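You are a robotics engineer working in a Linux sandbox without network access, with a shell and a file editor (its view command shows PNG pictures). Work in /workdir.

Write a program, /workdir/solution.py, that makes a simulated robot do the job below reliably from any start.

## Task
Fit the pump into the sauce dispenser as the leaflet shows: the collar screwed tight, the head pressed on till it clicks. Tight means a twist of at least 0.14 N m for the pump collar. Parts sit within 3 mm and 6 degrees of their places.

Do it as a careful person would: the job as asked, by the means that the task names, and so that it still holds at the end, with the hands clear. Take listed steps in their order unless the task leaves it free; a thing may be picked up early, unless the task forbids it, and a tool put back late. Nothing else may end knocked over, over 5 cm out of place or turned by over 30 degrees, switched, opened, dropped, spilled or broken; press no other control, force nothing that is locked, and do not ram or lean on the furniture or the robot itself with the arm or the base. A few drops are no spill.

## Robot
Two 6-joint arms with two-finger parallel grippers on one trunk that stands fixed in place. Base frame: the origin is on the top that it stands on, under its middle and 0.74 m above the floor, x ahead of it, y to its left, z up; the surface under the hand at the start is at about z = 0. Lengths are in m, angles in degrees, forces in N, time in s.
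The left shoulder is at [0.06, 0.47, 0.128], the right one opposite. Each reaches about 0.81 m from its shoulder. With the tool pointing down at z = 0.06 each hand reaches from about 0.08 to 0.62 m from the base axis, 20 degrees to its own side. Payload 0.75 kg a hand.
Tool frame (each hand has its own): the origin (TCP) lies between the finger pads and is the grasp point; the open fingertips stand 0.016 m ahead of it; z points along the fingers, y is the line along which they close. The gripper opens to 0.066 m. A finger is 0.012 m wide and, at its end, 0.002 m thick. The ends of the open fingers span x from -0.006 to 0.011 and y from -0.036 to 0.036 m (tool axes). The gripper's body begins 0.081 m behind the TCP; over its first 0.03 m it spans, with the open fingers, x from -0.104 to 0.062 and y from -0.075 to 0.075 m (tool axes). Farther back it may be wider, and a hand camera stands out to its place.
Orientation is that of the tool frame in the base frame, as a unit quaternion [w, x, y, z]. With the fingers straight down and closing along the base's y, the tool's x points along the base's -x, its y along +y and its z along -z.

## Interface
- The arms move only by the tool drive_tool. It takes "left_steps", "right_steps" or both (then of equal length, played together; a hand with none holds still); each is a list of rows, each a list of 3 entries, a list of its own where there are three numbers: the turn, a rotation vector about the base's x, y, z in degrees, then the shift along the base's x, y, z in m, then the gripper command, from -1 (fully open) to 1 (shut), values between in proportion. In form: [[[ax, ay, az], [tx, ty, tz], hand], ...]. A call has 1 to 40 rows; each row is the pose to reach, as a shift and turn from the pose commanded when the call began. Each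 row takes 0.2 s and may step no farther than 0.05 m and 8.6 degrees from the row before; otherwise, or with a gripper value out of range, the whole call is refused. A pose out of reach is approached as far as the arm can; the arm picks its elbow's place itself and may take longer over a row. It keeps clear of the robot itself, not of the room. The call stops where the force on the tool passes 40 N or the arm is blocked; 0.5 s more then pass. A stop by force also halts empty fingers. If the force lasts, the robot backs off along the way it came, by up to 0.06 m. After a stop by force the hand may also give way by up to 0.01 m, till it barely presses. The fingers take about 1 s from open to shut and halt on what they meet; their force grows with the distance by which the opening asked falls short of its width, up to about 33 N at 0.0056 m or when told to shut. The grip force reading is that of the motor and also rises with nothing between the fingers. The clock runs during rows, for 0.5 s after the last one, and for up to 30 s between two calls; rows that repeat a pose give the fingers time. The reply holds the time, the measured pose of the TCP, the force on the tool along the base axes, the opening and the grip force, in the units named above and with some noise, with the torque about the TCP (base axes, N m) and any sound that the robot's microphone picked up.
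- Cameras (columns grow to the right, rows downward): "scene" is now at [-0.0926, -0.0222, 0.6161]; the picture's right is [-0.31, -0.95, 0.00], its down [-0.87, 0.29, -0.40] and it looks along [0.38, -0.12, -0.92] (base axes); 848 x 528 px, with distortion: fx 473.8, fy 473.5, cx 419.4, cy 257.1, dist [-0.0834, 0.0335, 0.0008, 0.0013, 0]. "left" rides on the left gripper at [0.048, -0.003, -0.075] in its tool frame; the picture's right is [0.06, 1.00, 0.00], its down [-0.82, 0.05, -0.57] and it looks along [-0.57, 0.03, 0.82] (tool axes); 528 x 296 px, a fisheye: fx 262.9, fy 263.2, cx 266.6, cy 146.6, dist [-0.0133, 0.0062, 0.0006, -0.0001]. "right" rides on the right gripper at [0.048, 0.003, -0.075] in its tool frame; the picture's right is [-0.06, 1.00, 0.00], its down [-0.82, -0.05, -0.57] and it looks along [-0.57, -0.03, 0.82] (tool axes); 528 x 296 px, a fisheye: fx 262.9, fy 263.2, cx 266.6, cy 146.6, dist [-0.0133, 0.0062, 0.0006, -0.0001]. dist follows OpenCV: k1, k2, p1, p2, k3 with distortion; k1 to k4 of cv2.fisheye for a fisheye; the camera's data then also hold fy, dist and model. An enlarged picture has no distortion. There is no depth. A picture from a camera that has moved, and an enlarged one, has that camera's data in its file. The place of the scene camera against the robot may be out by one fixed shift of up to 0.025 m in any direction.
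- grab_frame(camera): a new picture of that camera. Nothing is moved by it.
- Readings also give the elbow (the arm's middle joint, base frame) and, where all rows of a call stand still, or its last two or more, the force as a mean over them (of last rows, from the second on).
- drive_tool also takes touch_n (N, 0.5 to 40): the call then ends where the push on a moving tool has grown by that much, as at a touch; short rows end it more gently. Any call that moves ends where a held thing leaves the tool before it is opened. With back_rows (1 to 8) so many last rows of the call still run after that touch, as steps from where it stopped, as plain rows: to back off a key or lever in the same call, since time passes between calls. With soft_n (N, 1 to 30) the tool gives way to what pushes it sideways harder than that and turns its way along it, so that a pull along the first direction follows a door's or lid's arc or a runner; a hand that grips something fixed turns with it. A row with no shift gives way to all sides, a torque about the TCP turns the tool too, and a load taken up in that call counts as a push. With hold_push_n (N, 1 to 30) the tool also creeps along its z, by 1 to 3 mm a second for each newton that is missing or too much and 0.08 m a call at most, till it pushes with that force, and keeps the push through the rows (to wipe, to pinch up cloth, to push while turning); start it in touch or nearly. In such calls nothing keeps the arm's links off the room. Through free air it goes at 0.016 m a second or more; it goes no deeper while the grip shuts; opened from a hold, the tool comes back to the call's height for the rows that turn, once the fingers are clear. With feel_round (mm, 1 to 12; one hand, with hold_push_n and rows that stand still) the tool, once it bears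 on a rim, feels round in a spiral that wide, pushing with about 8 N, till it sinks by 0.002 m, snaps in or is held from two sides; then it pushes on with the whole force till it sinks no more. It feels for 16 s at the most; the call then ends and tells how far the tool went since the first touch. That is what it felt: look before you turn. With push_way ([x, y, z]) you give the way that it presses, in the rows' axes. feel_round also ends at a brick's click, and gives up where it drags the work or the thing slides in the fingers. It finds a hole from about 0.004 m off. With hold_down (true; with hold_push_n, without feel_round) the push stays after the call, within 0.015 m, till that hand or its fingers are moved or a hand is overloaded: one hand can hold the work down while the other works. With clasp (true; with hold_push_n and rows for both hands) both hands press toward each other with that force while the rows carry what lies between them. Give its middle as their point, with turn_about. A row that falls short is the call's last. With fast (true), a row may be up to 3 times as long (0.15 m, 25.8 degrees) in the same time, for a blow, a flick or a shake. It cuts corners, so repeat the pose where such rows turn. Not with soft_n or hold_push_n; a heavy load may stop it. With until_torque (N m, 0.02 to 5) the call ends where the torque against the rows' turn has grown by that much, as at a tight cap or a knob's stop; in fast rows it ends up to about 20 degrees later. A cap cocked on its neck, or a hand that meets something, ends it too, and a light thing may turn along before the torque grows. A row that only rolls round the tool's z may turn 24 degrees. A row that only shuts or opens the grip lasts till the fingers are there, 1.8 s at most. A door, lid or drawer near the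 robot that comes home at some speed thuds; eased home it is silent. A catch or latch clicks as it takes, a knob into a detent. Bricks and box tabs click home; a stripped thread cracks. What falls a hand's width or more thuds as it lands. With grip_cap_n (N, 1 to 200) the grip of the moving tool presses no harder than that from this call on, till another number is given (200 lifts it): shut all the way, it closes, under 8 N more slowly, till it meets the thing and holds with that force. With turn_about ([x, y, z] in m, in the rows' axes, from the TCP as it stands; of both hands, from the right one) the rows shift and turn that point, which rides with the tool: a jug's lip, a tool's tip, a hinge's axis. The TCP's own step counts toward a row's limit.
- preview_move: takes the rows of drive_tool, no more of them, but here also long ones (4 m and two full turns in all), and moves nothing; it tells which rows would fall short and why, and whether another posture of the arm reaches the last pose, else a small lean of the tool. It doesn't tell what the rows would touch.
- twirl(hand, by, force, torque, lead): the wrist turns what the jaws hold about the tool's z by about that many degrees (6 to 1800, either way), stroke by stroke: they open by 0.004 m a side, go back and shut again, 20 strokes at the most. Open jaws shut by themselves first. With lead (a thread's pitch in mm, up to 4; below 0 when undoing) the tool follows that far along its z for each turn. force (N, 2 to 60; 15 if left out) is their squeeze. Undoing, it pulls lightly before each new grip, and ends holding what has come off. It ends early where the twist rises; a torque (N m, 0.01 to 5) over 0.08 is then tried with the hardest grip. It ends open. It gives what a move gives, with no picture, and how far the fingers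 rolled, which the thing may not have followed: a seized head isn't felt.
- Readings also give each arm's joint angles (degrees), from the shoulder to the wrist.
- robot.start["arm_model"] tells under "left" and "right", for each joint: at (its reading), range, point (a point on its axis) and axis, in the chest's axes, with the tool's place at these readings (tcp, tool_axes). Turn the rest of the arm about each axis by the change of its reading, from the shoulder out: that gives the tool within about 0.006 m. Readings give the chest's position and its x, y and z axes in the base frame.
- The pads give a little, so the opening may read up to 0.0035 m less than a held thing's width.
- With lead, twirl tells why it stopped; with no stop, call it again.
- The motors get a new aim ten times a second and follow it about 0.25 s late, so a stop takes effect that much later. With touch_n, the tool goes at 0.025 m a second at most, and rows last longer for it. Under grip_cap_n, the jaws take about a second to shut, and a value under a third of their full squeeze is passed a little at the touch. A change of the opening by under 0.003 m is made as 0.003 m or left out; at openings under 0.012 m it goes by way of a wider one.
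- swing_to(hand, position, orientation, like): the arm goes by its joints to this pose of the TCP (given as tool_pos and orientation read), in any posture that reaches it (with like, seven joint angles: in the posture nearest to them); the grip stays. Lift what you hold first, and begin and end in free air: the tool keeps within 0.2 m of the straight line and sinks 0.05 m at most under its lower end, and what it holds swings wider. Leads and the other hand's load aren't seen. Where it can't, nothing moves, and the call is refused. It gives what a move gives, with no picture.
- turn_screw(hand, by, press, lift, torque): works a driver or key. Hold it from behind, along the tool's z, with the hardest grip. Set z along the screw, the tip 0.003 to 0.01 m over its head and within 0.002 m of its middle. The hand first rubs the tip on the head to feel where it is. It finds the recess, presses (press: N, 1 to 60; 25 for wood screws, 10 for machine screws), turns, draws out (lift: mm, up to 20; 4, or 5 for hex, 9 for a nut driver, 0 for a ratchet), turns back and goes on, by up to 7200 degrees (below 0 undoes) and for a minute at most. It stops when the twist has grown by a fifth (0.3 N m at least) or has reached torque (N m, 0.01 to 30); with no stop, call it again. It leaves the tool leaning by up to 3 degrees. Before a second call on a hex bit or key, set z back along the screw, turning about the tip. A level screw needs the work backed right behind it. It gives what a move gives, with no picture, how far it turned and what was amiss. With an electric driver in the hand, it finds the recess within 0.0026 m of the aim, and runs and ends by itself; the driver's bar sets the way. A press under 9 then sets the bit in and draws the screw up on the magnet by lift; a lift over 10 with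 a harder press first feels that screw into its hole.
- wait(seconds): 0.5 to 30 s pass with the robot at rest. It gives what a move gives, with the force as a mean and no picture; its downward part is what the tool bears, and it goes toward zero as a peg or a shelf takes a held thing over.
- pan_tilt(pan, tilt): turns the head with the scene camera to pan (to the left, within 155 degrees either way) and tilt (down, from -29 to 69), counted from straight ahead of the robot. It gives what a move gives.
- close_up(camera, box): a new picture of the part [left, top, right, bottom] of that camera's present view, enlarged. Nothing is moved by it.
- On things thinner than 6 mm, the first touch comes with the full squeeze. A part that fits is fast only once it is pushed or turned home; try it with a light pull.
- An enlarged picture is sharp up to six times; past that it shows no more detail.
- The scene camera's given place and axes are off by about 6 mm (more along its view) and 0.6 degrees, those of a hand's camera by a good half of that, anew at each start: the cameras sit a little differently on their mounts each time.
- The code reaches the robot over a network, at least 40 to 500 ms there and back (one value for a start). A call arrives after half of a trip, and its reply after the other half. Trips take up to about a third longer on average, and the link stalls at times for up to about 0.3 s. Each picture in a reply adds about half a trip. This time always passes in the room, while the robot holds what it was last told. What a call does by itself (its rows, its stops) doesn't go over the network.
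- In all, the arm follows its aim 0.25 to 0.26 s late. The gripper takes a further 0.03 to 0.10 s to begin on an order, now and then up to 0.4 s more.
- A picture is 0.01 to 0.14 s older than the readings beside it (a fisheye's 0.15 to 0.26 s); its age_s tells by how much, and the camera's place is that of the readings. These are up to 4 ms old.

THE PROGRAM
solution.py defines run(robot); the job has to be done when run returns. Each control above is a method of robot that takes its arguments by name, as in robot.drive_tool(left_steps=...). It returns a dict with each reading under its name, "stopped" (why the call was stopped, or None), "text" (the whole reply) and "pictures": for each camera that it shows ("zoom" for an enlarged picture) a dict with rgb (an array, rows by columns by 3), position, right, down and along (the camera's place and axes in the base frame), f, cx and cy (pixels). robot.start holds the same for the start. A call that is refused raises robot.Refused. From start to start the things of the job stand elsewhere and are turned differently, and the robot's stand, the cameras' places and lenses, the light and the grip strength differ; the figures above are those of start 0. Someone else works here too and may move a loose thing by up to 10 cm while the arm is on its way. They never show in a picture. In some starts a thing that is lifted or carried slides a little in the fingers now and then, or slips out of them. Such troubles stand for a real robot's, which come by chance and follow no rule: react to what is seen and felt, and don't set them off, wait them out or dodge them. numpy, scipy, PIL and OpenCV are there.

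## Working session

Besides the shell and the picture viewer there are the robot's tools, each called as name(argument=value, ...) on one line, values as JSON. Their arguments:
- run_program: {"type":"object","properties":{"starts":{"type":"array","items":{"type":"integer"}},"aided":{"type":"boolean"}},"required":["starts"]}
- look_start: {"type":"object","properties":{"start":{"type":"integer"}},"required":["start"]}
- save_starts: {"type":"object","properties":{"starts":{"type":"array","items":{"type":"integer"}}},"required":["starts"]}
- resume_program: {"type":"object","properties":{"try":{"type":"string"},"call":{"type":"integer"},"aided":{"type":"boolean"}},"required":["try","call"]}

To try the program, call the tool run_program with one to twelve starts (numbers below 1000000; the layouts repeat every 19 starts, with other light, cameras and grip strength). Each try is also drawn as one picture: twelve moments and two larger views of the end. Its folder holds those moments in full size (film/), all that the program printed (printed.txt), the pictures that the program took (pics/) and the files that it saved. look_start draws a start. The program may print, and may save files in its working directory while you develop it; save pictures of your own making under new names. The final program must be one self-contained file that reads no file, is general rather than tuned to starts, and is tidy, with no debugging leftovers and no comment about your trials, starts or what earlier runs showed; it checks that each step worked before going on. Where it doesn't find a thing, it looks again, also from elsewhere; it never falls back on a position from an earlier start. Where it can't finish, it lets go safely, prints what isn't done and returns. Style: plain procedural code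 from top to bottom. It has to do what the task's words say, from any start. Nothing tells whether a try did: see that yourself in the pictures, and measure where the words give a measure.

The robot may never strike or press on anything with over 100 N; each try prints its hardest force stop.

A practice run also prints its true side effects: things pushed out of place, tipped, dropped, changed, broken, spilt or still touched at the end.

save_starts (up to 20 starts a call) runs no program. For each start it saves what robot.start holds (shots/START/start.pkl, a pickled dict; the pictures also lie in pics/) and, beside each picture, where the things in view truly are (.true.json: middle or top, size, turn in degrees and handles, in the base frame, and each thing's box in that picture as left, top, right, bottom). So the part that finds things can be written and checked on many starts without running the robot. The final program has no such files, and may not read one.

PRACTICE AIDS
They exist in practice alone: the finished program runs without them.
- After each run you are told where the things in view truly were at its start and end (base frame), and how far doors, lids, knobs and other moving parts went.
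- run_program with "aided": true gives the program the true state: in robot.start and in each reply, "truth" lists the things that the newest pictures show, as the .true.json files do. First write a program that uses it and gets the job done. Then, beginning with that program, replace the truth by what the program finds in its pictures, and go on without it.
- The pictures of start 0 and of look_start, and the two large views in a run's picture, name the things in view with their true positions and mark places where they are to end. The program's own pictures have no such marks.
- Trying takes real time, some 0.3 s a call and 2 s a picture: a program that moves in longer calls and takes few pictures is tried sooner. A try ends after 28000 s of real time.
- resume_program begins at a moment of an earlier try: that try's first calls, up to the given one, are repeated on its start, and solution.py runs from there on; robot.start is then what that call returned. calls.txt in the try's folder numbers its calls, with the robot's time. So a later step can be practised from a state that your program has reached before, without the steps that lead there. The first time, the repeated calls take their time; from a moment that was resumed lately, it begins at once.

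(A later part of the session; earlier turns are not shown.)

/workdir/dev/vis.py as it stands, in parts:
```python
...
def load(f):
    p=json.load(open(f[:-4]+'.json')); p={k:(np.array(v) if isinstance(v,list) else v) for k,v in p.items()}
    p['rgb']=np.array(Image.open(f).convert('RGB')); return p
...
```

run_program(starts=[10,11,12,13,14,15,16,17,18], aided=true)

```text
start 10: the program ran to its end; ended at 30 s after 23 calls; force stops 0; side effects: none; picture: runs/021_start10/film.png
truly, at the start (base frame, m): sauce dispenser middle [0.227, -0.015, 0.06], turned 89.0 degrees; pump barrel middle [0.099, 0.305, 0.056], turned -109.0 degrees; pump spring middle [0.145, 0.204, 0.046], turned -73.0 degrees; pump plunger middle [0.163, 0.146, 0.055], turned -73.0 degrees; pump collar middle [0.433, -0.099, 0.019], turned 45.0 degrees; pump head middle [0.152, -0.208, 0.012], turned -10.0 degrees; pump leaflet middle [0.395, 0.337, 0.133], turned -99.0 degrees; pump parts block middle [0.145, 0.204, 0.018], turned -73.0 degrees
truly, at the end (base frame, m): sauce dispenser middle [0.227, -0.015, 0.06], turned 89.0 degrees; pump barrel middle [0.099, 0.305, 0.056], turned -109.0 degrees; pump spring middle [0.145, 0.204, 0.046], turned -73.0 degrees; pump plunger middle [0.163, 0.146, 0.055], turned -73.0 degrees; pump collar middle [0.433, -0.099, 0.019], turned 45.0 degrees; pump head middle [0.152, -0.208, 0.012], turned -10.0 degrees; pump leaflet middle [0.395, 0.337, 0.133], turned -99.0 degrees; pump parts block middle [0.145, 0.204, 0.018], turned -73.0 degrees

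start 11: the program ran to its end; ended at 28 s after 23 calls; force stops 0; side effects: none; picture: runs/021_start11/film.png
truly, at the start (base frame, m): sauce dispenser middle [0.235, 0.014, 0.06], turned -85.0 degrees; pump barrel middle [0.068, 0.157, 0.056], turned -156.0 degrees; pump spring middle [0.277, 0.223, 0.046], turned -101.0 degrees; pump plunger middle [0.265, 0.165, 0.055], turned -101.0 degrees; pump collar middle [0.377, -0.057, 0.019], turned -116.0 degrees; pump head middle [0.245, -0.233, 0.012], turned 102.0 degrees; pump parts block middle [0.277, 0.223, 0.018], turned -101.0 degrees; pump leaflet middle [0.468, 0.319, 0.133], turned -96.0 degrees
truly, at the end (base frame, m): sauce dispenser middle [0.235, 0.014, 0.06], turned -85.0 degrees; pump barrel middle [0.068, 0.157, 0.056], turned -156.0 degrees; pump spring middle [0.277, 0.223, 0.046], turned -101.0 degrees; pump plunger middle [0.265, 0.165, 0.055], turned -101.0 degrees; pump collar middle [0.377, -0.057, 0.019], turned -116.0 degrees; pump head middle [0.245, -0.233, 0.012], turned 102.0 degrees; pump leaflet middle [0.468, 0.319, 0.133], turned -96.0 degrees; pump parts block middle [0.277, 0.223, 0.018], turned -101.0 degrees

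start 12: the program ran to its end; ended at 25 s after 22 calls; force stops 0; side effects: none; picture: runs/021_start12/film.png
truly, at the start (base frame, m): sauce dispenser middle [0.157, -0.085, 0.06], turned 86.0 degrees; pump barrel middle [0.059, 0.182, 0.056], turned -16.0 degrees; pump spring middle [0.229, 0.122, 0.046], turned -69.0 degrees; pump plunger middle [0.25, 0.066, 0.055], turned -69.0 degrees; pump collar middle [0.077, -0.329, 0.019], turned -62.0 degrees; pump head middle [0.212, -0.21, 0.012], turned -82.0 degrees; pump leaflet middle [0.436, 0.181, 0.133], turned -91.0 degrees
truly, at the end (base frame, m): sauce dispenser middle [0.157, -0.085, 0.06], turned 86.0 degrees; pump barrel middle [0.059, 0.182, 0.056], turned -16.0 degrees; pump spring middle [0.229, 0.122, 0.046], turned -69.0 degrees; pump plunger middle [0.25, 0.066, 0.055], turned -69.0 degrees; pump collar middle [0.077, -0.329, 0.019], turned -62.0 degrees; pump head middle [0.212, -0.21, 0.012], turned -82.0 degrees; pump leaflet middle [0.436, 0.181, 0.133], turned -91.0 degrees

start 13: the program ran to its end; ended at 32 s after 23 calls; force stops 0; side effects: none; picture: runs/021_start13/film.png
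truly, at the start (base frame, m): sauce dispenser middle [0.396, -0.06, 0.06], turned -170.0 degrees; pump barrel middle [0.223, -0.021, 0.056], turned -135.0 degrees; pump spring middle [0.347, 0.192, 0.046], turned -68.0 degrees; pump plunger middle [0.369, 0.136, 0.055], turned -68.0 degrees; pump collar middle [0.533, -0.12, 0.019], turned 170.0 degrees; pump head middle [0.245, -0.405, 0.012], turned -56.0 degrees; pump parts block middle [0.347, 0.192, 0.018], turned -68.0 degrees; pump leaflet middle [0.577, 0.265, 0.133], turned -91.0 degrees
truly, at the end (base frame, m): sauce dispenser middle [0.396, -0.06, 0.06], turned -170.0 degrees; pump barrel middle [0.223, -0.021, 0.056], turned -135.0 degrees; pump spring middle [0.347, 0.192, 0.046], turned -68.0 degrees; pump plunger middle [0.369, 0.136, 0.055], turned -68.0 degrees; pump collar middle [0.533, -0.12, 0.019], turned 170.0 degrees; pump head middle [0.245, -0.405, 0.012], turned -56.0 degrees; pump leaflet middle [0.577, 0.265, 0.133], turned -91.0 degrees; pump parts block middle [0.347, 0.192, 0.018], turned -68.0 degrees

start 14: the program ran to its end; ended at 29 s after 23 calls; force stops 0; side effects: none; picture: runs/021_start14/film.png
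truly, at the start (base frame, m): sauce dispenser middle [0.354, -0.116, 0.06], turned 165.0 degrees; pump barrel middle [0.179, 0.088, 0.056], turned 138.0 degrees; pump spring middle [0.424, 0.136, 0.046], turned -70.0 degrees; pump plunger middle [0.445, 0.079, 0.055], turned -70.0 degrees; pump collar middle [0.16, -0.19, 0.019], turned 34.0 degrees; pump head middle [0.459, -0.338, 0.012], turned 154.0 degrees; pump parts block middle [0.424, 0.136, 0.018], turned -70.0 degrees; pump leaflet middle [0.661, 0.126, 0.133], turned -90.0 degrees
truly, at the end (base frame, m): sauce dispenser middle [0.354, -0.116, 0.06], turned 165.0 degrees; pump barrel middle [0.179, 0.088, 0.056], turned 138.0 degrees; pump spring middle [0.424, 0.136, 0.046], turned -70.0 degrees; pump plunger middle [0.445, 0.079, 0.055], turned -70.0 degrees; pump collar middle [0.16, -0.19, 0.019], turned 34.0 degrees; pump head middle [0.459, -0.338, 0.012], turned 154.0 degrees

start 15: the program ran to its end; ended at 37 s after 23 calls; force stops 0; side effects: none; picture: runs/021_start15/film.png
truly, at the start (base frame, m): sauce dispenser middle [0.237, -0.032, 0.06], turned -92.0 degrees; pump barrel middle [0.214, 0.144, 0.056], turned -131.0 degrees; pump spring middle [0.304, 0.164, 0.046], turned -98.0 degrees; pump plunger middle [0.295, 0.105, 0.055], turned -98.0 degrees; pump collar middle [0.393, -0.117, 0.019], turned -156.0 degrees; pump head middle [0.381, -0.299, 0.012], turned -126.0 degrees; pump parts block middle [0.304, 0.164, 0.018], turned -98.0 degrees; pump leaflet middle [0.488, 0.195, 0.133], turned -93.0 degrees
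truly, at the end (base frame, m): sauce dispenser middle [0.237, -0.032, 0.06], turned -92.0 degrees; pump barrel middle [0.214, 0.144, 0.056], turned -131.0 degrees; pump spring middle [0.304, 0.164, 0.046], turned -98.0 degrees; pump plunger middle [0.295, 0.105, 0.055], turned -98.0 degrees; pump collar middle [0.393, -0.117, 0.019], turned -156.0 degrees; pump head middle [0.381, -0.299, 0.012], turned -126.0 degrees; pump leaflet middle [0.488, 0.195, 0.133], turned -93.0 degrees; pump parts block middle [0.304, 0.164, 0.018], turned -98.0 degrees

start 16: the program ran to its end; ended at 27 s after 23 calls; force stops 0; side effects: none; picture: runs/021_start16/film.png
truly, at the start (base frame, m): sauce dispenser middle [0.23, -0.032, 0.06], turned -122.0 degrees; pump barrel middle [0.328, 0.263, 0.056], turned 105.0 degrees; pump spring middle [0.248, 0.191, 0.046], turned -87.0 degrees; pump plunger middle [0.25, 0.131, 0.055], turned -87.0 degrees; pump collar middle [0.328, -0.2, 0.019], turned 166.0 degrees; pump head middle [0.174, -0.347, 0.012], turned 140.0 degrees; pump parts block middle [0.248, 0.191, 0.018], turned -87.0 degrees; pump leaflet middle [0.525, 0.25, 0.133], turned -81.0 degrees
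truly, at the end (base frame, m): sauce dispenser middle [0.23, -0.032, 0.06], turned -122.0 degrees; pump barrel middle [0.328, 0.263, 0.056], turned 105.0 degrees; pump spring middle [0.248, 0.191, 0.046], turned -87.0 degrees; pump plunger middle [0.25, 0.131, 0.055], turned -87.0 degrees; pump collar middle [0.328, -0.2, 0.019], turned 166.0 degrees; pump head middle [0.174, -0.347, 0.012], turned 140.0 degrees; pump leaflet middle [0.525, 0.25, 0.133], turned -81.0 degrees; pump parts block middle [0.248, 0.191, 0.018], turned -87.0 degrees

start 17: the program ran to its end; ended at 26 s after 23 calls; force stops 0; side effects: none; picture: runs/021_start17/film.png
truly, at the start (base frame, m): sauce dispenser middle [0.273, -0.053, 0.06], turned 76.0 degrees; pump barrel middle [0.26, 0.201, 0.056], turned 154.0 degrees; pump spring middle [0.132, 0.172, 0.046], turned -59.0 degrees; pump plunger middle [0.163, 0.121, 0.055], turned -59.0 degrees; pump collar middle [0.078, -0.145, 0.019], turned -14.0 degrees; pump head middle [0.268, -0.263, 0.012], turned -28.0 degrees; pump leaflet middle [0.467, 0.26, 0.133], turned -86.0 degrees; pump parts block middle [0.132, 0.172, 0.018], turned -59.0 degrees
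truly, at the end (base frame, m): sauce dispenser middle [0.273, -0.053, 0.06], turned 76.0 degrees; pump barrel middle [0.26, 0.201, 0.056], turned 154.0 degrees; pump spring middle [0.132, 0.172, 0.046], turned -59.0 degrees; pump plunger middle [0.163, 0.121, 0.055], turned -59.0 degrees; pump collar middle [0.078, -0.145, 0.019], turned -14.0 degrees; pump head middle [0.268, -0.263, 0.012], turned -28.0 degrees; pump leaflet middle [0.467, 0.26, 0.133], turned -86.0 degrees

start 18: the program ran to its end; ended at 27 s after 23 calls; force stops 0; side effects: none; picture: runs/021_start18/film.png
truly, at the start (base frame, m): sauce dispenser middle [0.175, 0.034, 0.06], turned -92.0 degrees; pump barrel middle [0.265, 0.351, 0.056], turned 137.0 degrees; pump spring middle [0.297, 0.25, 0.046], turned -99.0 degrees; pump plunger middle [0.287, 0.191, 0.055], turned -99.0 degrees; pump collar middle [0.198, -0.098, 0.019], turned 88.0 degrees; pump head middle [0.421, -0.204, 0.012], turned 21.0 degrees; pump leaflet middle [0.477, 0.264, 0.133], turned -95.0 degrees; pump parts block middle [0.297, 0.25, 0.018], turned -99.0 degrees
truly, at the end (base frame, m): sauce dispenser middle [0.175, 0.034, 0.06], turned -92.0 degrees; pump barrel middle [0.265, 0.351, 0.056], turned 137.0 degrees; pump spring middle [0.297, 0.25, 0.046], turned -99.0 degrees; pump plunger middle [0.287, 0.191, 0.055], turned -99.0 degrees; pump collar middle [0.198, -0.098, 0.019], turned 88.0 degrees; pump head middle [0.421, -0.204, 0.012], turned 21.0 degrees; pump leaflet middle [0.477, 0.264, 0.133], turned -95.0 degrees; pump parts block middle [0.297, 0.25, 0.018], turned -99.0 degrees
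```

```bash
cd /workdir; cat runs/021_*/log.txt | grep -E "match|False" | cut -c1-70; python3 - <<'E'
import pickle,glob,numpy as np
from PIL import Image,ImageDraw
ims=[]
for s in range(19):
    d=pickle.load(open(glob.glob(f'runs/02[01]_start{s}/data.pkl')[0],'rb'))
    im=Image.fromarray(d['kept'][0]['pic']['rgb']).resize((500,311),Image.LANCZOS); ImageDraw.Draw(im).text((3,3),str(s),fill=(255,255,0)); ims.append(im)
M=Image.new('RGB',(2000,311*5))
for k,i in enumerate(ims): M.paste(i,(k%4*500,k//4*311))
M.save('pics/m.png')
E
```

```text
  match#1 left other q 0.82 d [3.3, 3.4, -0.2] rot [0.2, 0.0, -0.1] t=
  match#2 right other q 0.77 d [-2.6, -3.9, 0.7] rot [-0.2, -0.0, -0.1
  match#1 left other q 0.82 d [2.6, -0.2, -3.6] rot [0.1, 0.0, -0.1] t
  match#2 right other q 0.91 d [1.7, 2.8, -1.7] rot [-0.2, -0.1, 0.3] 
  match#1 left other q 0.92 d [1.6, -2.0, -0.9] rot [0.1, -0.0, -0.1] 
  match#2 right other q 0.81 d [-3.6, -3.4, 0.2] rot [-0.0, -0.0, -0.2
  match#1 left other q 0.85 d [1.1, 0.7, -7.4] rot [0.1, 0.0, 0.1] t=0
  match#2 right other q 0.72 d [-4.4, -1.5, 1.3] rot [-0.0, -0.0, -0.3
  match#1 left other q 0.75 d [-2.2, -2.8, -0.9] rot [0.1, 0.0, -0.3] 
  match#2 right other q 0.89 d [0.8, 3.2, -1.2] rot [0.1, -0.0, -0.0] 
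  match#1 left other q 0.80 d [2.7, -4.1, -0.3] rot [-0.1, 0.0, -0.0] 
  match#2 right other q 0.79 d [-3.4, -1.9, 3.7] rot [0.0, 0.0, -0.2] 
  match#1 left other q 0.84 d [1.9, 2.8, -2.9] rot [0.1, 0.0, 0.0] t=0
  match#2 right other q 0.63 d [0.2, -5.3, 0.4] rot [-0.1, -0.1, 0.0] 
  match#1 left other q 0.82 d [-3.8, 1.5, 3.3] rot [0.0, -0.0, 0.1] t=
  match#2 right other q 0.73 d [-1.7, -3.1, 1.3] rot [-0.1, -0.1, -0.1
  match#1 left other q 0.83 d [2.8, -1.9, -6.2] rot [0.0, -0.1, 0.0] t
  match#2 right other q 0.80 d [1.7, -1.8, -1.1] rot [-0.1, 0.0, -0.1]
```

View /workdir/pics/m.png

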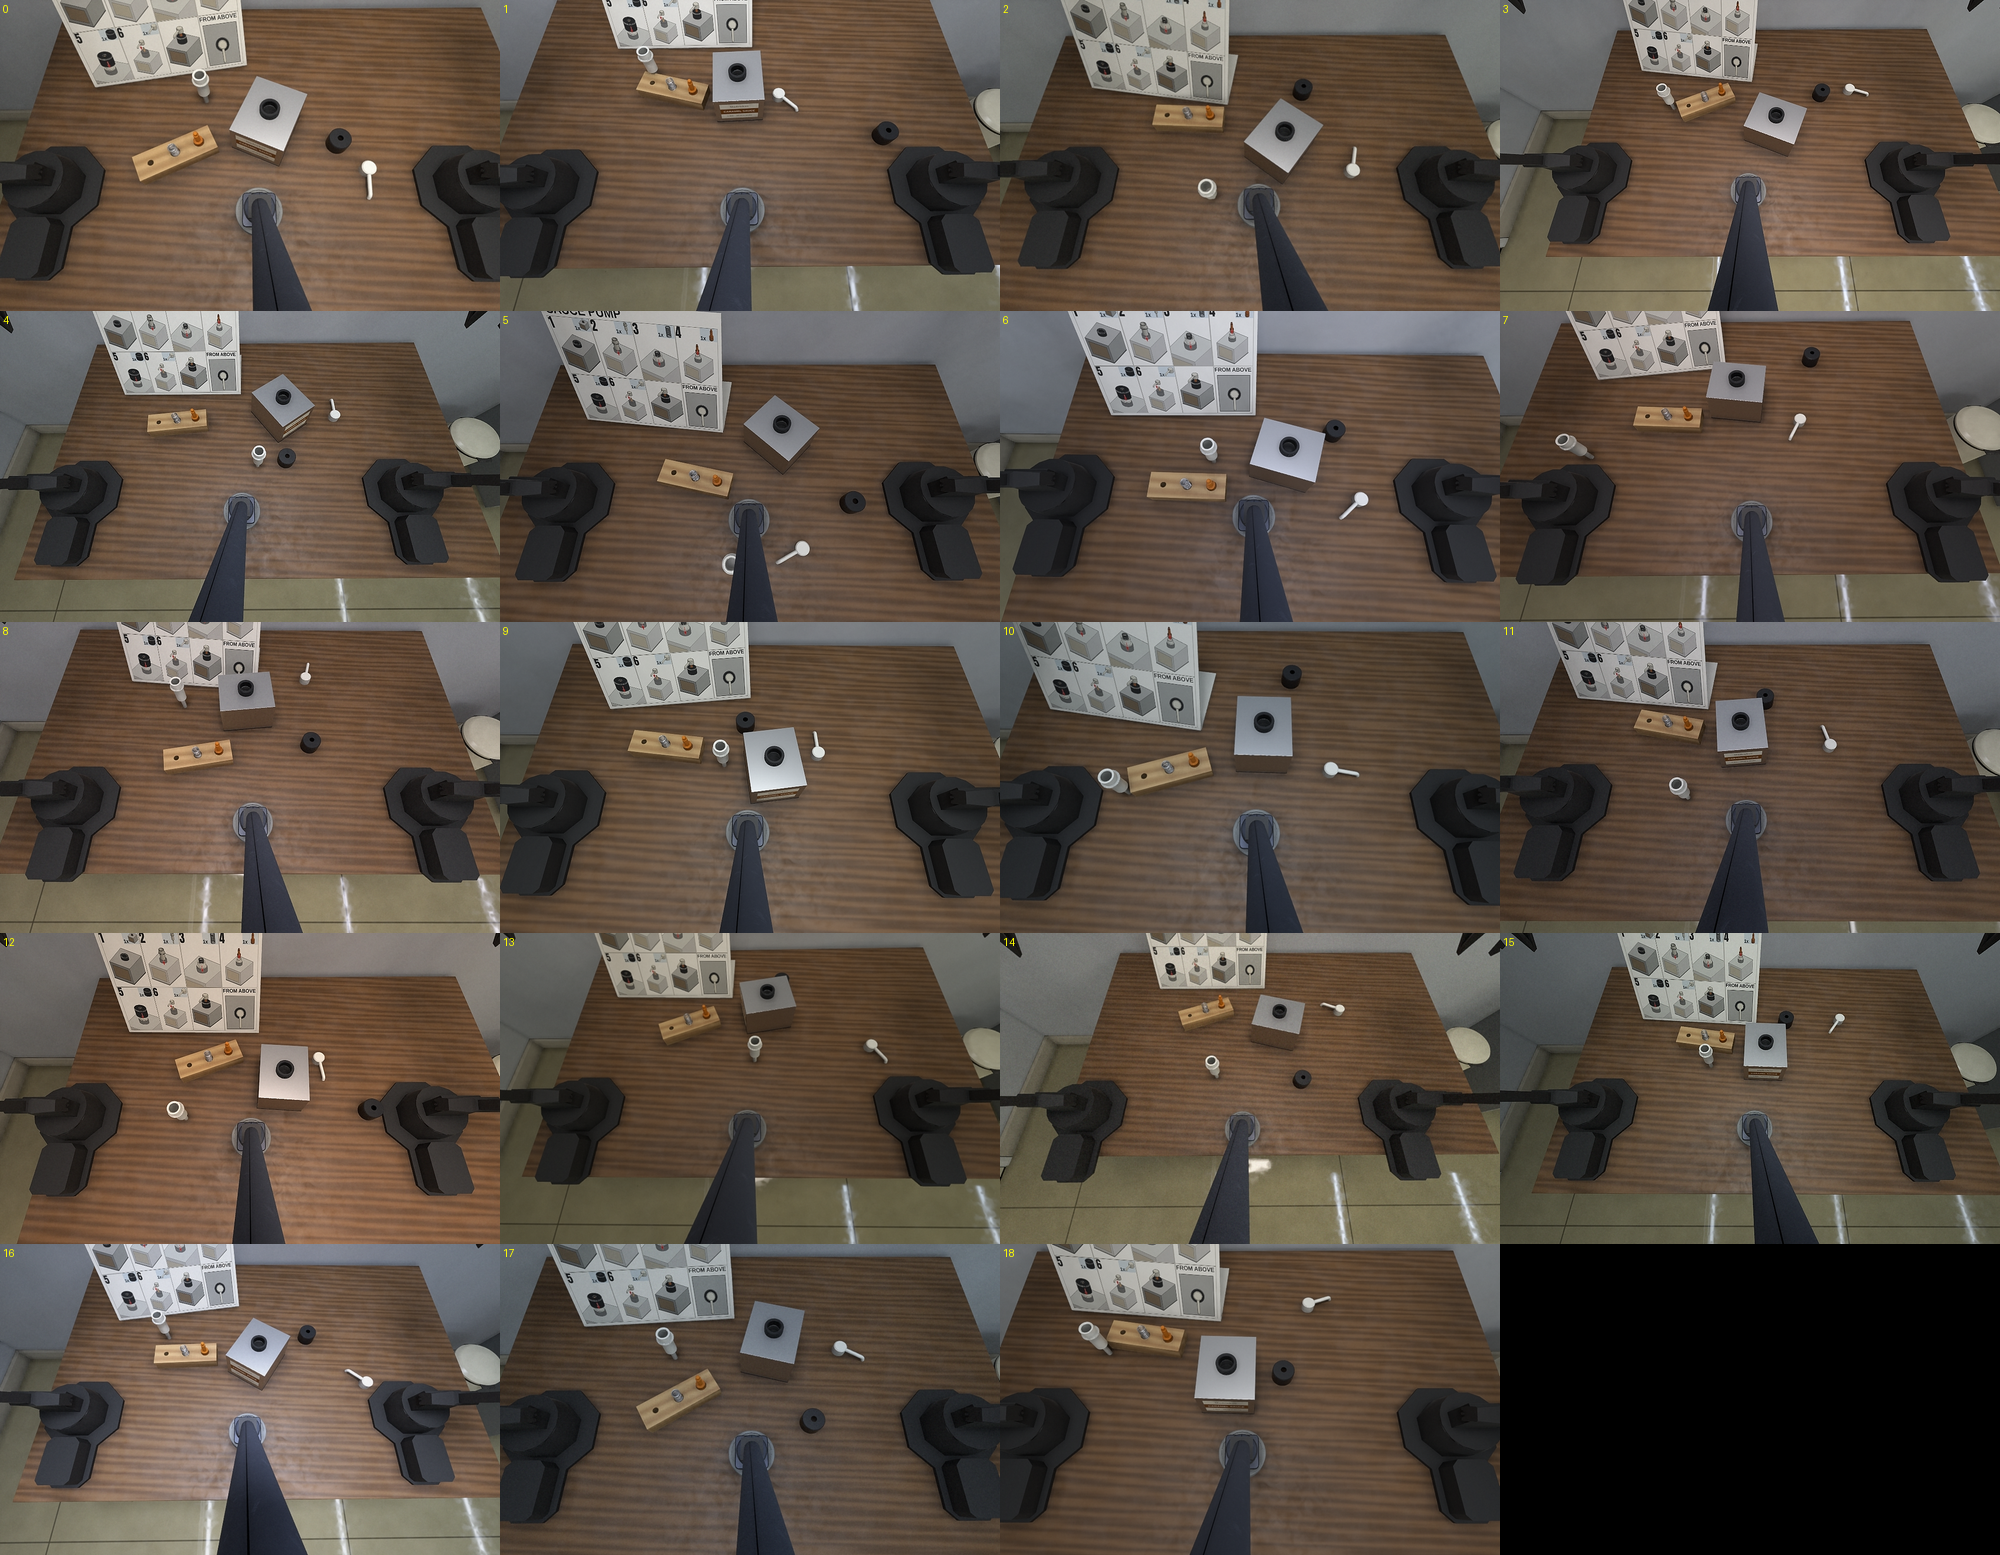

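```bash
cd /workdir; ls; ls src dev runs; wc -l src/*.py; cat build.sh; cat src/a_base.py
```

```text
build.sh
dev
pics
runs
shots
solution.py
src
start0
dev:
bundle.py
c1.py
e1.py
e10.py
e2.py
e3.py
e4.py
e5.py
e6.py
e7.py
e8.py
e9.py
explib.py
fit0.py
m1.py
m2.py
m3.py
m4.py
m5.py
mont.py
off.py
t_plan.py
vis.py

runs:
002_start1
003_start12
004_start0
005_start14
005_start4
006_start14
007_start14
007_start3
008_start3
009_start11
009_start15
010_start11
010_start15
011_start15
012_start15
013_start15
014_start15
015_start15
016_start15
017_start15
018_start15
019_start15
020_start0
020_start1
020_start2
020_start3
020_start4
020_start5
020_start6
020_start7
020_start8
020_start9
021_start10
021_start11
021_start12
021_start13
021_start14
021_start15
021_start16
021_start17
021_start18

src:
a_base.py
b_vision.py
c_arm.py
d_steps.py
z_debug.py
  215 src/a_base.py
  193 src/b_vision.py
  227 src/c_arm.py
  135 src/d_steps.py
   61 src/z_debug.py
  831 total
#!/bin/bash
# usage: build.sh [dev file]  -> solution.py
cd /workdir
if [ -z "$1" ]; then cat src/[a-y]_*.py > solution.py; else cat src/[a-z]_*.py $@ > solution.py; fi
python3 -m py_compile solution.py && rm -rf __pycache__ && wc -l solution.py
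"""Fit the pump into the sauce dispenser: barrel, spring, plunger, collar, head.

The things are found with the scene camera and measured by fitting the edges of
their shapes to enlarged pictures. Each part is taken and set in under the eye
of the hand's camera, which sees the part and its seat in the same picture, so
that the errors of the arm's readings cancel.

Poses are 4 x 4 matrices in metres; shapes are in millimetres, z up from the foot.
"""
import cv2
import numpy as np
from scipy.spatial.transform import Rotation

MM = 0.001
HANDS = ("left", "right")
UP = np.array([0.0, 0.0, 1.0])
inv = np.linalg.inv
norm = np.linalg.norm

now = {}       # the robot, its last reply, the grips asked for, the cameras' corrections
things = {}    # name -> pose, for everything that stands free in the room
fitted = {}    # name -> pose on the dispenser, for the parts that are in


# ---------------------------------------------------------------- geometry

def unit(v):
    return v / (norm(v, axis=-1, keepdims=True) + 1e-12)


def frame(position=(0, 0, 0), rotation=np.eye(3)):
    T = np.eye(4)
    T[:3, :3], T[:3, 3] = rotation, position
    return T


def turn(vector):
    return Rotation.from_rotvec(vector, degrees=True).as_matrix()


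def rotvec(rotation):
    return Rotation.from_matrix(rotation).as_rotvec(degrees=True)


def rz(angle):
    c, s = np.cos(np.radians(angle)), np.sin(np.radians(angle))
    return np.array([[c, -s, 0], [s, c, 0], [0, 0, 1]])


def ry(angle):
    c, s = np.cos(np.radians(angle)), np.sin(np.radians(angle))
    return np.array([[c, 0, s], [0, 1, 0], [-s, 0, c]])


def spin(angle):
    return frame(rotation=rz(angle))


def rise(height):
    return frame(UP * height)


def apply(T, points):
    return np.asarray(points) @ T[:3, :3].T + T[:3, 3]


def bearing(vector):
    return np.degrees(np.arctan2(vector[1], vector[0]))


def wrap(angle):
    return (angle + 180) % 360 - 180


def angle_between(a, b):
    return np.degrees(np.arccos(np.clip(unit(a) @ unit(b), -1, 1)))


def with_axis(T, axis):
    """The pose T, tipped the shortest way till its z lies along axis."""
    return frame(T[:3, 3], turn(unit(np.cross(T[:3, 2], axis)) * angle_between(T[:3, 2], axis)) @ T[:3, :3])


# ------------------------------------------------------------------ shapes
# rings (radius, z), lines (from, to), rods (from, to, radius) and a wire give
# edges; tubes (bore, radius, foot, top) and hulls (half-spaces) are the solid.

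def hull(*planes):
    planes = np.array(planes, float)
    return planes / norm(planes[:, :3], axis=1, keepdims=True)


def box(low, high):
    return hull(*np.column_stack([np.vstack([np.eye(3), -np.eye(3)]), np.r_[high, np.negative(low)]]))


def polygon(*corners):
    return list(zip(corners, corners[1:] + corners[:1]))


def rectangle(x, y, z):
    return polygon((-x, -y, z), (x, -y, z), (x, y, z), (-x, y, z))


def helix():
    turns = np.linspace(0, 9, 181)
    angle = 2 * np.pi * turns
    return np.column_stack([9 * np.cos(angle), 9 * np.sin(angle), np.interp(turns, [0, 1, 8, 9], [1, 3, 37, 39])])


def fingers(width):
    """The two fingers and the gripper's body, in the tool frame."""
    y = width / MM / 2
    lines, hulls = [], [box((-50, -75, -200), (40, 75, -81))]
    for s in (1, -1):
        lines += [((8.2, s * y, 15.8), (-2.1, s * y, 15.8)), ((-2.1, s * y, 15.8), (-8, s * y, -20)),
                  ((8.2, s * y, 15.8), (11.2, s * (y + 18.5), -10))]
        hulls.append(hull((0, -s, 0, -y - 0.5), (0, s, 0.62, y + 13.5), (0, s, 0, y + 42), (1, 0, 0.12, 11),
                          (-1, 0, 0.17, 5.5), (0, 0, 1, 16.5), (0, 0, -1, 81)))
    return dict(step=0.5, lines=lines, hulls=hulls)


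SHAPES = {
    "dispenser": dict(step=2, lines=rectangle(62, 75, 102), rings=[(22, 102), (22, 118.8), (16.7, 120)],
                      tubes=[(15.5, 22, 102, 118.8)], hulls=[box((-62, -75, 0), (62, 75, 102))]),
    "block": dict(step=3, lines=rectangle(95, 32, 36), hulls=[box((-95, -32, 0), (95, 32, 36))]),
    "leaflet": dict(step=8, lines=polygon((-210, -93, 2), (210, -93, 2), (210, 53, 265), (-210, 53, 265)),
                    hulls=[hull((0, -263, 146, 24751), (1, 0, 0, 210), (-1, 0, 0, 210), (0, 1, 0, 97),
                                (0, 0, 1, 265), (0, 0, -1, 0))]),
    "barrel": dict(step=1.2, rings=[(6, 0), (14.75, 43.8), (20, 92), (20, 95), (16, 112), (13, 112), (11.5, 110.6)],
                   tubes=[(0, 6, 0, 40), (0, 14.75, 43.8, 92), (11.5, 20, 92, 95), (11.5, 16, 95, 111.9)]),
    "spring": dict(step=1, wire=helix(), cage=[(0, 10, 0, 40)]),
    "plunger": dict(step=0.7, rings=[(11.1, 1), (11.1, 14.2), (11.1, 16.1), (11.1, 21), (6.5, 48.5), (4.5, 56.8),
                                     (3.3, 58)],
                    tubes=[(0, 11.1, 1, 21), (0, 6.5, 21, 48.5), (0, 4.5, 48.5, 56.8)]),
    "collar": dict(step=1.2, rings=[(26.3, 0), (26, 36.8), (7, 38)],
                   tubes=[(22.5, 26.3, 0, 35), (7, 26, 35, 36.8), (7, 24.8, 36.8, 38)]),
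    "head": dict(step=1, rings=[(17, 0), (17, 21.4), (14.5, 24)], rods=[((0, -20, 15.8), (0, -58, 12.6), 4.5)],
                 tubes=[(0, 17, 0, 21.4), (0, 14.5, 21.4, 24)], hulls=[box((-3, -72, 9), (3, 0, 17))]),
}


def distance_to(shape, points):
    """A lower bound on the distance (mm) from points to a shape's solid."""
    found = [(points @ h[:, :3].T - h[:, 3]).max(1) for h in shape.get("hulls", ())]
    for _, radius, foot, top in shape.get("tubes", shape.get("cage", ())):
        side = norm(points[:, :2], axis=1) - radius
        end = np.maximum(foot - points[:, 2], points[:, 2] - top)
        found.append(np.minimum(np.maximum(side, end), 0) + np.hypot(np.maximum(side, 0), np.maximum(end, 0)))
    return np.min(found, axis=0)


def hidden(shape, points, eye):
    """Which points the shape's solid hides from the eye."""
    ray = eye - points
    ray = np.where(np.abs(ray) < 1e-9, 1e-9, ray)
    skin = 0.15
    out = np.zeros(len(points), bool)
    for bore, radius, foot, top in shape.get("tubes", ()):
        ends = np.clip(np.sort((np.array([foot + skin, top - skin]) - points[:, 2:]) / ray[:, 2:]), 0, 1)
        nearest = np.clip(-(points[:, :2] * ray[:, :2]).sum(1) / (ray[:, :2] ** 2).sum(1), *ends.T)
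        r = [norm(points[:, :2] + t[:, None] * ray[:, :2], axis=1) for t in (nearest, *ends.T)]
        out |= (ends[:, 1] > ends[:, 0]) & (r[0] < radius - skin) & (np.maximum(r[1], r[2]) > bore + skin)
    for h in shape.get("hulls", ()):
        rate = ray @ h[:, :3].T + 1e-12
        t = (h[:, 3] - skin - points @ h[:, :3].T) / rate
        out |= np.where(rate < 0, t, 0).max(1).clip(0) < np.where(rate > 0, t, 1).min(1).clip(None, 1)
    return out


def curves(shape, eye):
    """Points and tangents along the edges and limbs of a shape, as seen from the eye."""
    step, points, tangents = shape["step"], [], []
    for radius, z in shape.get("rings", ()):
        a = np.linspace(0, 2 * np.pi, int(2 * np.pi * radius / step) + 6, endpoint=False)
        points.append(np.column_stack([radius * np.cos(a), radius * np.sin(a), np.full(len(a), z)]))
        tangents.append(np.column_stack([-np.sin(a), np.cos(a), 0 * a]))
    lines = [np.array(line, float) for line in shape.get("lines", ())]
    rods = [((0, 0, foot), (0, 0, top), radius) for _, radius, foot, top in shape.get("tubes", ())]
    for a, b, radius in rods + shape.get("rods", []):
        ends = np.array([a, b], float)
        along = unit(ends[1] - ends[0])
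        out = eye - ends[0] - along * ((eye - ends[0]) @ along)
        c = radius / (norm(out) + 1e-9)
        if c < 0.98:
            lines += [ends + radius * (unit(out) * c + s * np.cross(along, unit(out)) * np.sqrt(1 - c * c))
                      for s in (1, -1)]
    for a, b in lines:
        n = int(norm(b - a) / step) + 1
        points.append(a + np.outer((np.arange(n) + 0.5) / n, b - a))
        tangents.append(np.tile(unit(b - a), (n, 1)))
    if "wire" in shape:
        along = unit(np.gradient(shape["wire"], axis=0))
        side = unit(np.cross(along, eye - shape["wire"]))
        points += [shape["wire"] + side, shape["wire"] - side]
        tangents += [along, along]
    return np.vstack(points), np.vstack(tangents)


def extent(model, T):
    """Points (m) that span a model: a list of (shape, pose within the model)."""
    return np.vstack([apply(T @ at, curves(shape, np.array([900.0, 0, 400]))[0] * MM) for shape, at in model])


def alone(name):
    return [(SHAPES[name], np.eye(4))]


def assembly():
    """The dispenser with the parts that are in it, as one model."""
    return alone("dispenser") + [(SHAPES[name], at) for name, at in fitted.items() if name != "spring"]


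def placed(model, T):
    return [(shape, T @ at) for shape, at in model]
```

```bash
cd /workdir; cat src/b_vision.py
```

```text
# ------------------------------------------------------------------ vision

def stated_pose(picture):
    axes = np.column_stack([picture["right"], picture["down"], picture["along"]])
    return frame(picture["position"], Rotation.from_matrix(axes).as_matrix())


def camera_pose(camera):
    if camera == "scene":
        return now["scene_error"] @ now["scene_stated"]
    return tool_pose(camera) @ now["mount"][camera]


def frame_pixels(camera, points):
    """Where points lie in the camera's own, distorted frame, and which are inside it."""
    lens = now["robot"].start["pictures"][camera]
    c = apply(inv(camera_pose(camera)), points)
    r = norm(c[:, :2], axis=1) + 1e-9
    t = np.arctan2(r, c[:, 2])
    if lens.get("model") != "fisheye":
        t = np.tan(np.minimum(t, 1.0))
    k = lens.get("dist", (0, 0))
    pixels = c[:, :2] * (t * (1 + k[0] * t ** 2 + k[1] * t ** 4) / r)[:, None] * lens["f"] + [lens["cx"], lens["cy"]]
    size = np.array(lens["rgb"].shape[1::-1])
    return pixels, ((pixels > 0) & (pixels < size)).all(1), size


def enlarge(camera, area):
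    """An enlarged picture of an area of the frame, with its gradients and the camera's pose."""
    reply = now["robot"].close_up(camera=camera, box=[int(round(v)) for v in area])
    picture = dict(reply["pictures"]["zoom"], camera=camera)
    if camera == "scene":
        now["scene_stated"] = stated_pose(picture)
    else:
        now["read"][camera] = stated_pose(picture) @ inv(now["stated_mount"][camera])
    picture["T"] = camera_pose(camera)
    return add_gradients(picture)


def add_gradients(picture):
    image = cv2.GaussianBlur(np.sqrt(picture["rgb"].astype(np.float32) / 255 + 0.01), (0, 0), 1.0)
    picture["gx"] = cv2.Sobel(image, cv2.CV_32F, 1, 0, scale=0.125)
    picture["gy"] = cv2.Sobel(image, cv2.CV_32F, 0, 1, scale=0.125)
    picture["noise"] = 2.5 * np.sqrt(np.median((picture["gx"] ** 2 + picture["gy"] ** 2).sum(2))) + 0.001
    return picture


def picture_of(camera, points, margin):
    """An enlarged picture that shows the points with a margin (m); None if they are out of view."""
    spread = np.vstack([points + margin * s * axis for axis in camera_pose(camera)[:3, :2].T for s in (1, -1)])
    pixels, inside, size = frame_pixels(camera, spread)
    if inside.mean() < 0.15:
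        return None
    low, high = pixels[inside].min(0), pixels[inside].max(0)
    half = np.maximum((high - low) / 2, size / 12)
    middle = np.clip((low + high) / 2, half, size - half)
    return enlarge(camera, np.r_[middle - half, middle + half])


def project(picture, points):
    c = (points - picture["T"][:3, 3]) @ picture["T"][:3, :3]
    return c[..., :2] / np.maximum(c[..., 2:], 1e-3) * picture["f"] + [picture["cx"], picture["cy"]]


def outline(model, T, picture, blockers=()):
    """The model's visible edge points: in the room, in the picture, and their normals there."""
    eye = picture["T"][:3, 3]
    points, tangents = [], []
    for shape, at in placed(model, T):
        p, t = curves(shape, apply(inv(at), eye) / MM)
        points.append(apply(at, p * MM))
        tangents.append(t @ at[:3, :3].T)
    points, tangents = np.vstack(points), np.vstack(tangents)
    pixels = project(picture, points)
    seen = ((pixels > 3) & (pixels < np.array(picture["rgb"].shape[1::-1]) - 4)).all(1)
    for shape, at in placed(model, T) + list(blockers):
        seen &= ~hidden(shape, apply(inv(at), points) / MM, apply(inv(at), eye) / MM)
    along = unit(project(picture, points + tangents * 1e-4) - pixels)
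    return points[seen], pixels[seen], np.column_stack([-along[:, 1], along[:, 0]])[seen]


def nearest_edges(picture, pixels, normals, reach):
    """Along each normal, the offset of the best edge within reach (px), and how clear it is."""
    offsets = np.arange(-reach - 0.5, reach + 0.51, 0.5)
    along = normals[:, ::-1] * [1, -1]
    gx = gy = 0
    for slide in (-1.5, 0, 1.5):
        at = ((pixels + slide * along)[:, None] + offsets[:, None] * normals[:, None]).astype(np.float32)
        gx = gx + cv2.remap(picture["gx"], at, None, cv2.INTER_LINEAR) / 3
        gy = gy + cv2.remap(picture["gy"], at, None, cv2.INTER_LINEAR) / 3
    across, lengthwise = (norm(gx * d[:, None, :1] + gy * d[:, None, 1:], axis=2) for d in (normals, along))
    clear = (across ** 2 - 3 * lengthwise ** 2) / (across ** 2 + lengthwise ** 2 + picture["noise"] ** 2)
    a, b, c = across[:, :-2], across[:, 1:-1], across[:, 2:]
    clear = clear[:, 1:-1].clip(0) * ((b >= a) & (b > c))
    best = np.arange(len(b)), np.argmax(clear * b ** 0.25 * np.exp(-(offsets[1:-1] / reach) ** 2), 1)
    between = np.clip(0.25 * (a - c)[best] / np.minimum((a - 2 * b + c)[best], -1e-9), -0.25, 0.25)
    return offsets[1:-1][best[1]] + between, clear[best]


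def fit(model, T, picture, doubt, blockers=(), reaches=(10, 6, 4, 3, 2, 2), expected=None):
    """The pose that lays the model's edges on the picture's, and the share of them that match.

    doubt is how far the expected pose may be off: three shifts (mm) and three turns (degrees), in its axes.
    """
    expected = T if expected is None else expected
    scale = np.r_[np.multiply(doubt[:3], MM), np.radians(doubt[3:])]
    prior = np.kron(np.eye(2), expected[:3, :3]) / scale
    prior = prior @ prior.T
    for reach in reaches:
        points, pixels, normals = outline(model, T, picture, blockers)
        if len(points) < 20:
            return T, 0.0
        offsets, clear = nearest_edges(picture, pixels, normals, reach)
        J = np.column_stack([((project(picture, points + 1e-5 * e) - pixels) * normals).sum(1) / 1e-5
                             for e in np.eye(3)])
        J = np.hstack([J, np.cross(points - T[:3, 3], J)])
        pull = np.r_[expected[:3, 3] - T[:3, 3], np.radians(rotvec(expected[:3, :3] @ T[:3, :3].T))]
        step = np.zeros(6)
        for spread in reach / np.array([1, 2, 3, 4]):
            weight = 0.25 * clear / (1 + ((offsets - J @ step) / spread) ** 2) ** 2
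            step = np.linalg.solve(J.T @ (J * weight[:, None]) + prior, J.T @ (weight * offsets) + prior @ pull)
        T = frame(T[:3, 3] + step[:3], turn(np.degrees(step[3:])) @ T[:3, :3])
    return T, float(np.mean(clear * np.exp(-(offsets - J @ step) ** 2)))


def edge_directions(picture, blur):
    """Two maps that tell how strongly, and which way, an edge runs near each pixel."""
    if ("edges", blur) not in picture:
        gx, gy = picture["gx"], picture["gy"]
        xx, yy, xy = (gx * gx).sum(2), (gy * gy).sum(2), (gx * gy).sum(2)
        maps = np.dstack([xx - yy, 2 * xy]) / (xx + yy + 2 * picture["noise"] ** 2)[..., None]
        picture["edges", blur] = cv2.GaussianBlur(maps.astype(np.float32), (0, 0), blur)
    return picture["edges", blur]


def sweep(model, T, picture, span, blockers=(), keep=3):
    """The best few shifts of the model within span (m), as (score, pose)."""
    points, _, normals = outline(model, T, picture, blockers)
    if len(points) < 20:
        return []
    every = max(1, len(points) // 120)
    points, normals = points[::every], normals[::every]
    sight = points.mean(0) - picture["T"][:3, 3]
    pixel = norm(sight) / picture["f"]
    stride = max(1.5, span / pixel / 28)
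    size = norm(points - points.mean(0), axis=1).max()
    across = np.arange(-span, span + 1e-9, stride * pixel)
    layers = int(np.clip(span / (1.5 * stride * pixel * norm(sight) / size), 1, 4))
    grid = np.stack(np.meshgrid(across, across, np.linspace(-span, span, 2 * layers + 1) * 0.7), -1).reshape(-1, 3)
    shifts = grid @ with_axis(picture["T"], sight)[:3, :3].T
    at = project(picture, points + shifts[:, None]).astype(np.float32)
    maps = edge_directions(picture, round(stride * 0.8, 1))
    wanted = np.column_stack([normals[:, 0] ** 2 - normals[:, 1] ** 2, 2 * normals[:, 0] * normals[:, 1]])
    score = (cv2.remap(maps, at, None, cv2.INTER_NEAREST) * wanted).sum(2).mean(1)
    found = []
    for _ in range(keep):
        i = score.argmax()
        found.append((score[i], frame(shifts[i]) @ T))
        score[norm(grid[:, :2] - grid[i, :2], axis=1) < 3 * stride * pixel] = -1
    return found


def match(model, T, picture, span, doubt, blockers=()):
    """Search for the model within span (m) of T, then fit it: its pose and the share of edges that match."""
    if picture is None:
        return T, 0.0
    starts = [T] + [start for _, start in sweep(model, T, picture, span, blockers)]
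    rough = [fit(model, start, picture, doubt, blockers, (16, 10, 6, 4, 3), T) for start in starts]
    return fit(model, max(rough, key=lambda r: r[1])[0], picture, doubt, blockers, (4, 3, 2, 2), T)


def hands_in_view():
    return [(fingers(opening(hand)), tool_pose(hand)) for hand in HANDS]


def calibrate_mount(hand):
    """Correct the place of a hand's camera by where it sees its own fingers."""
    model, T = [(dict(fingers(opening(hand)), hulls=[]), np.eye(4))], tool_pose(hand)
    picture = picture_of(hand, extent(model, T), 0.008)
    seen, quality = match(model, T, picture, 0.01, (4, 4, 4, 0.25, 0.25, 0.25))
    if quality > 0.6:
        now["mount"][hand] = inv(seen) @ picture["T"]
    return quality > 0.6


def correct_skew(hand, seen, rotation):
    """Correct the hand's orientation reading by a thing, seen at a pose, whose rotation is known; its new pose."""
    T = tool_pose(hand)
    unrolled = T[:3, :3] @ rz(-joints_now(hand)[5])
    now["skew"][hand] = now["skew"][hand] @ unrolled.T @ rotation @ seen[:3, :3].T @ unrolled
    return tool_pose(hand) @ inv(T) @ seen
```

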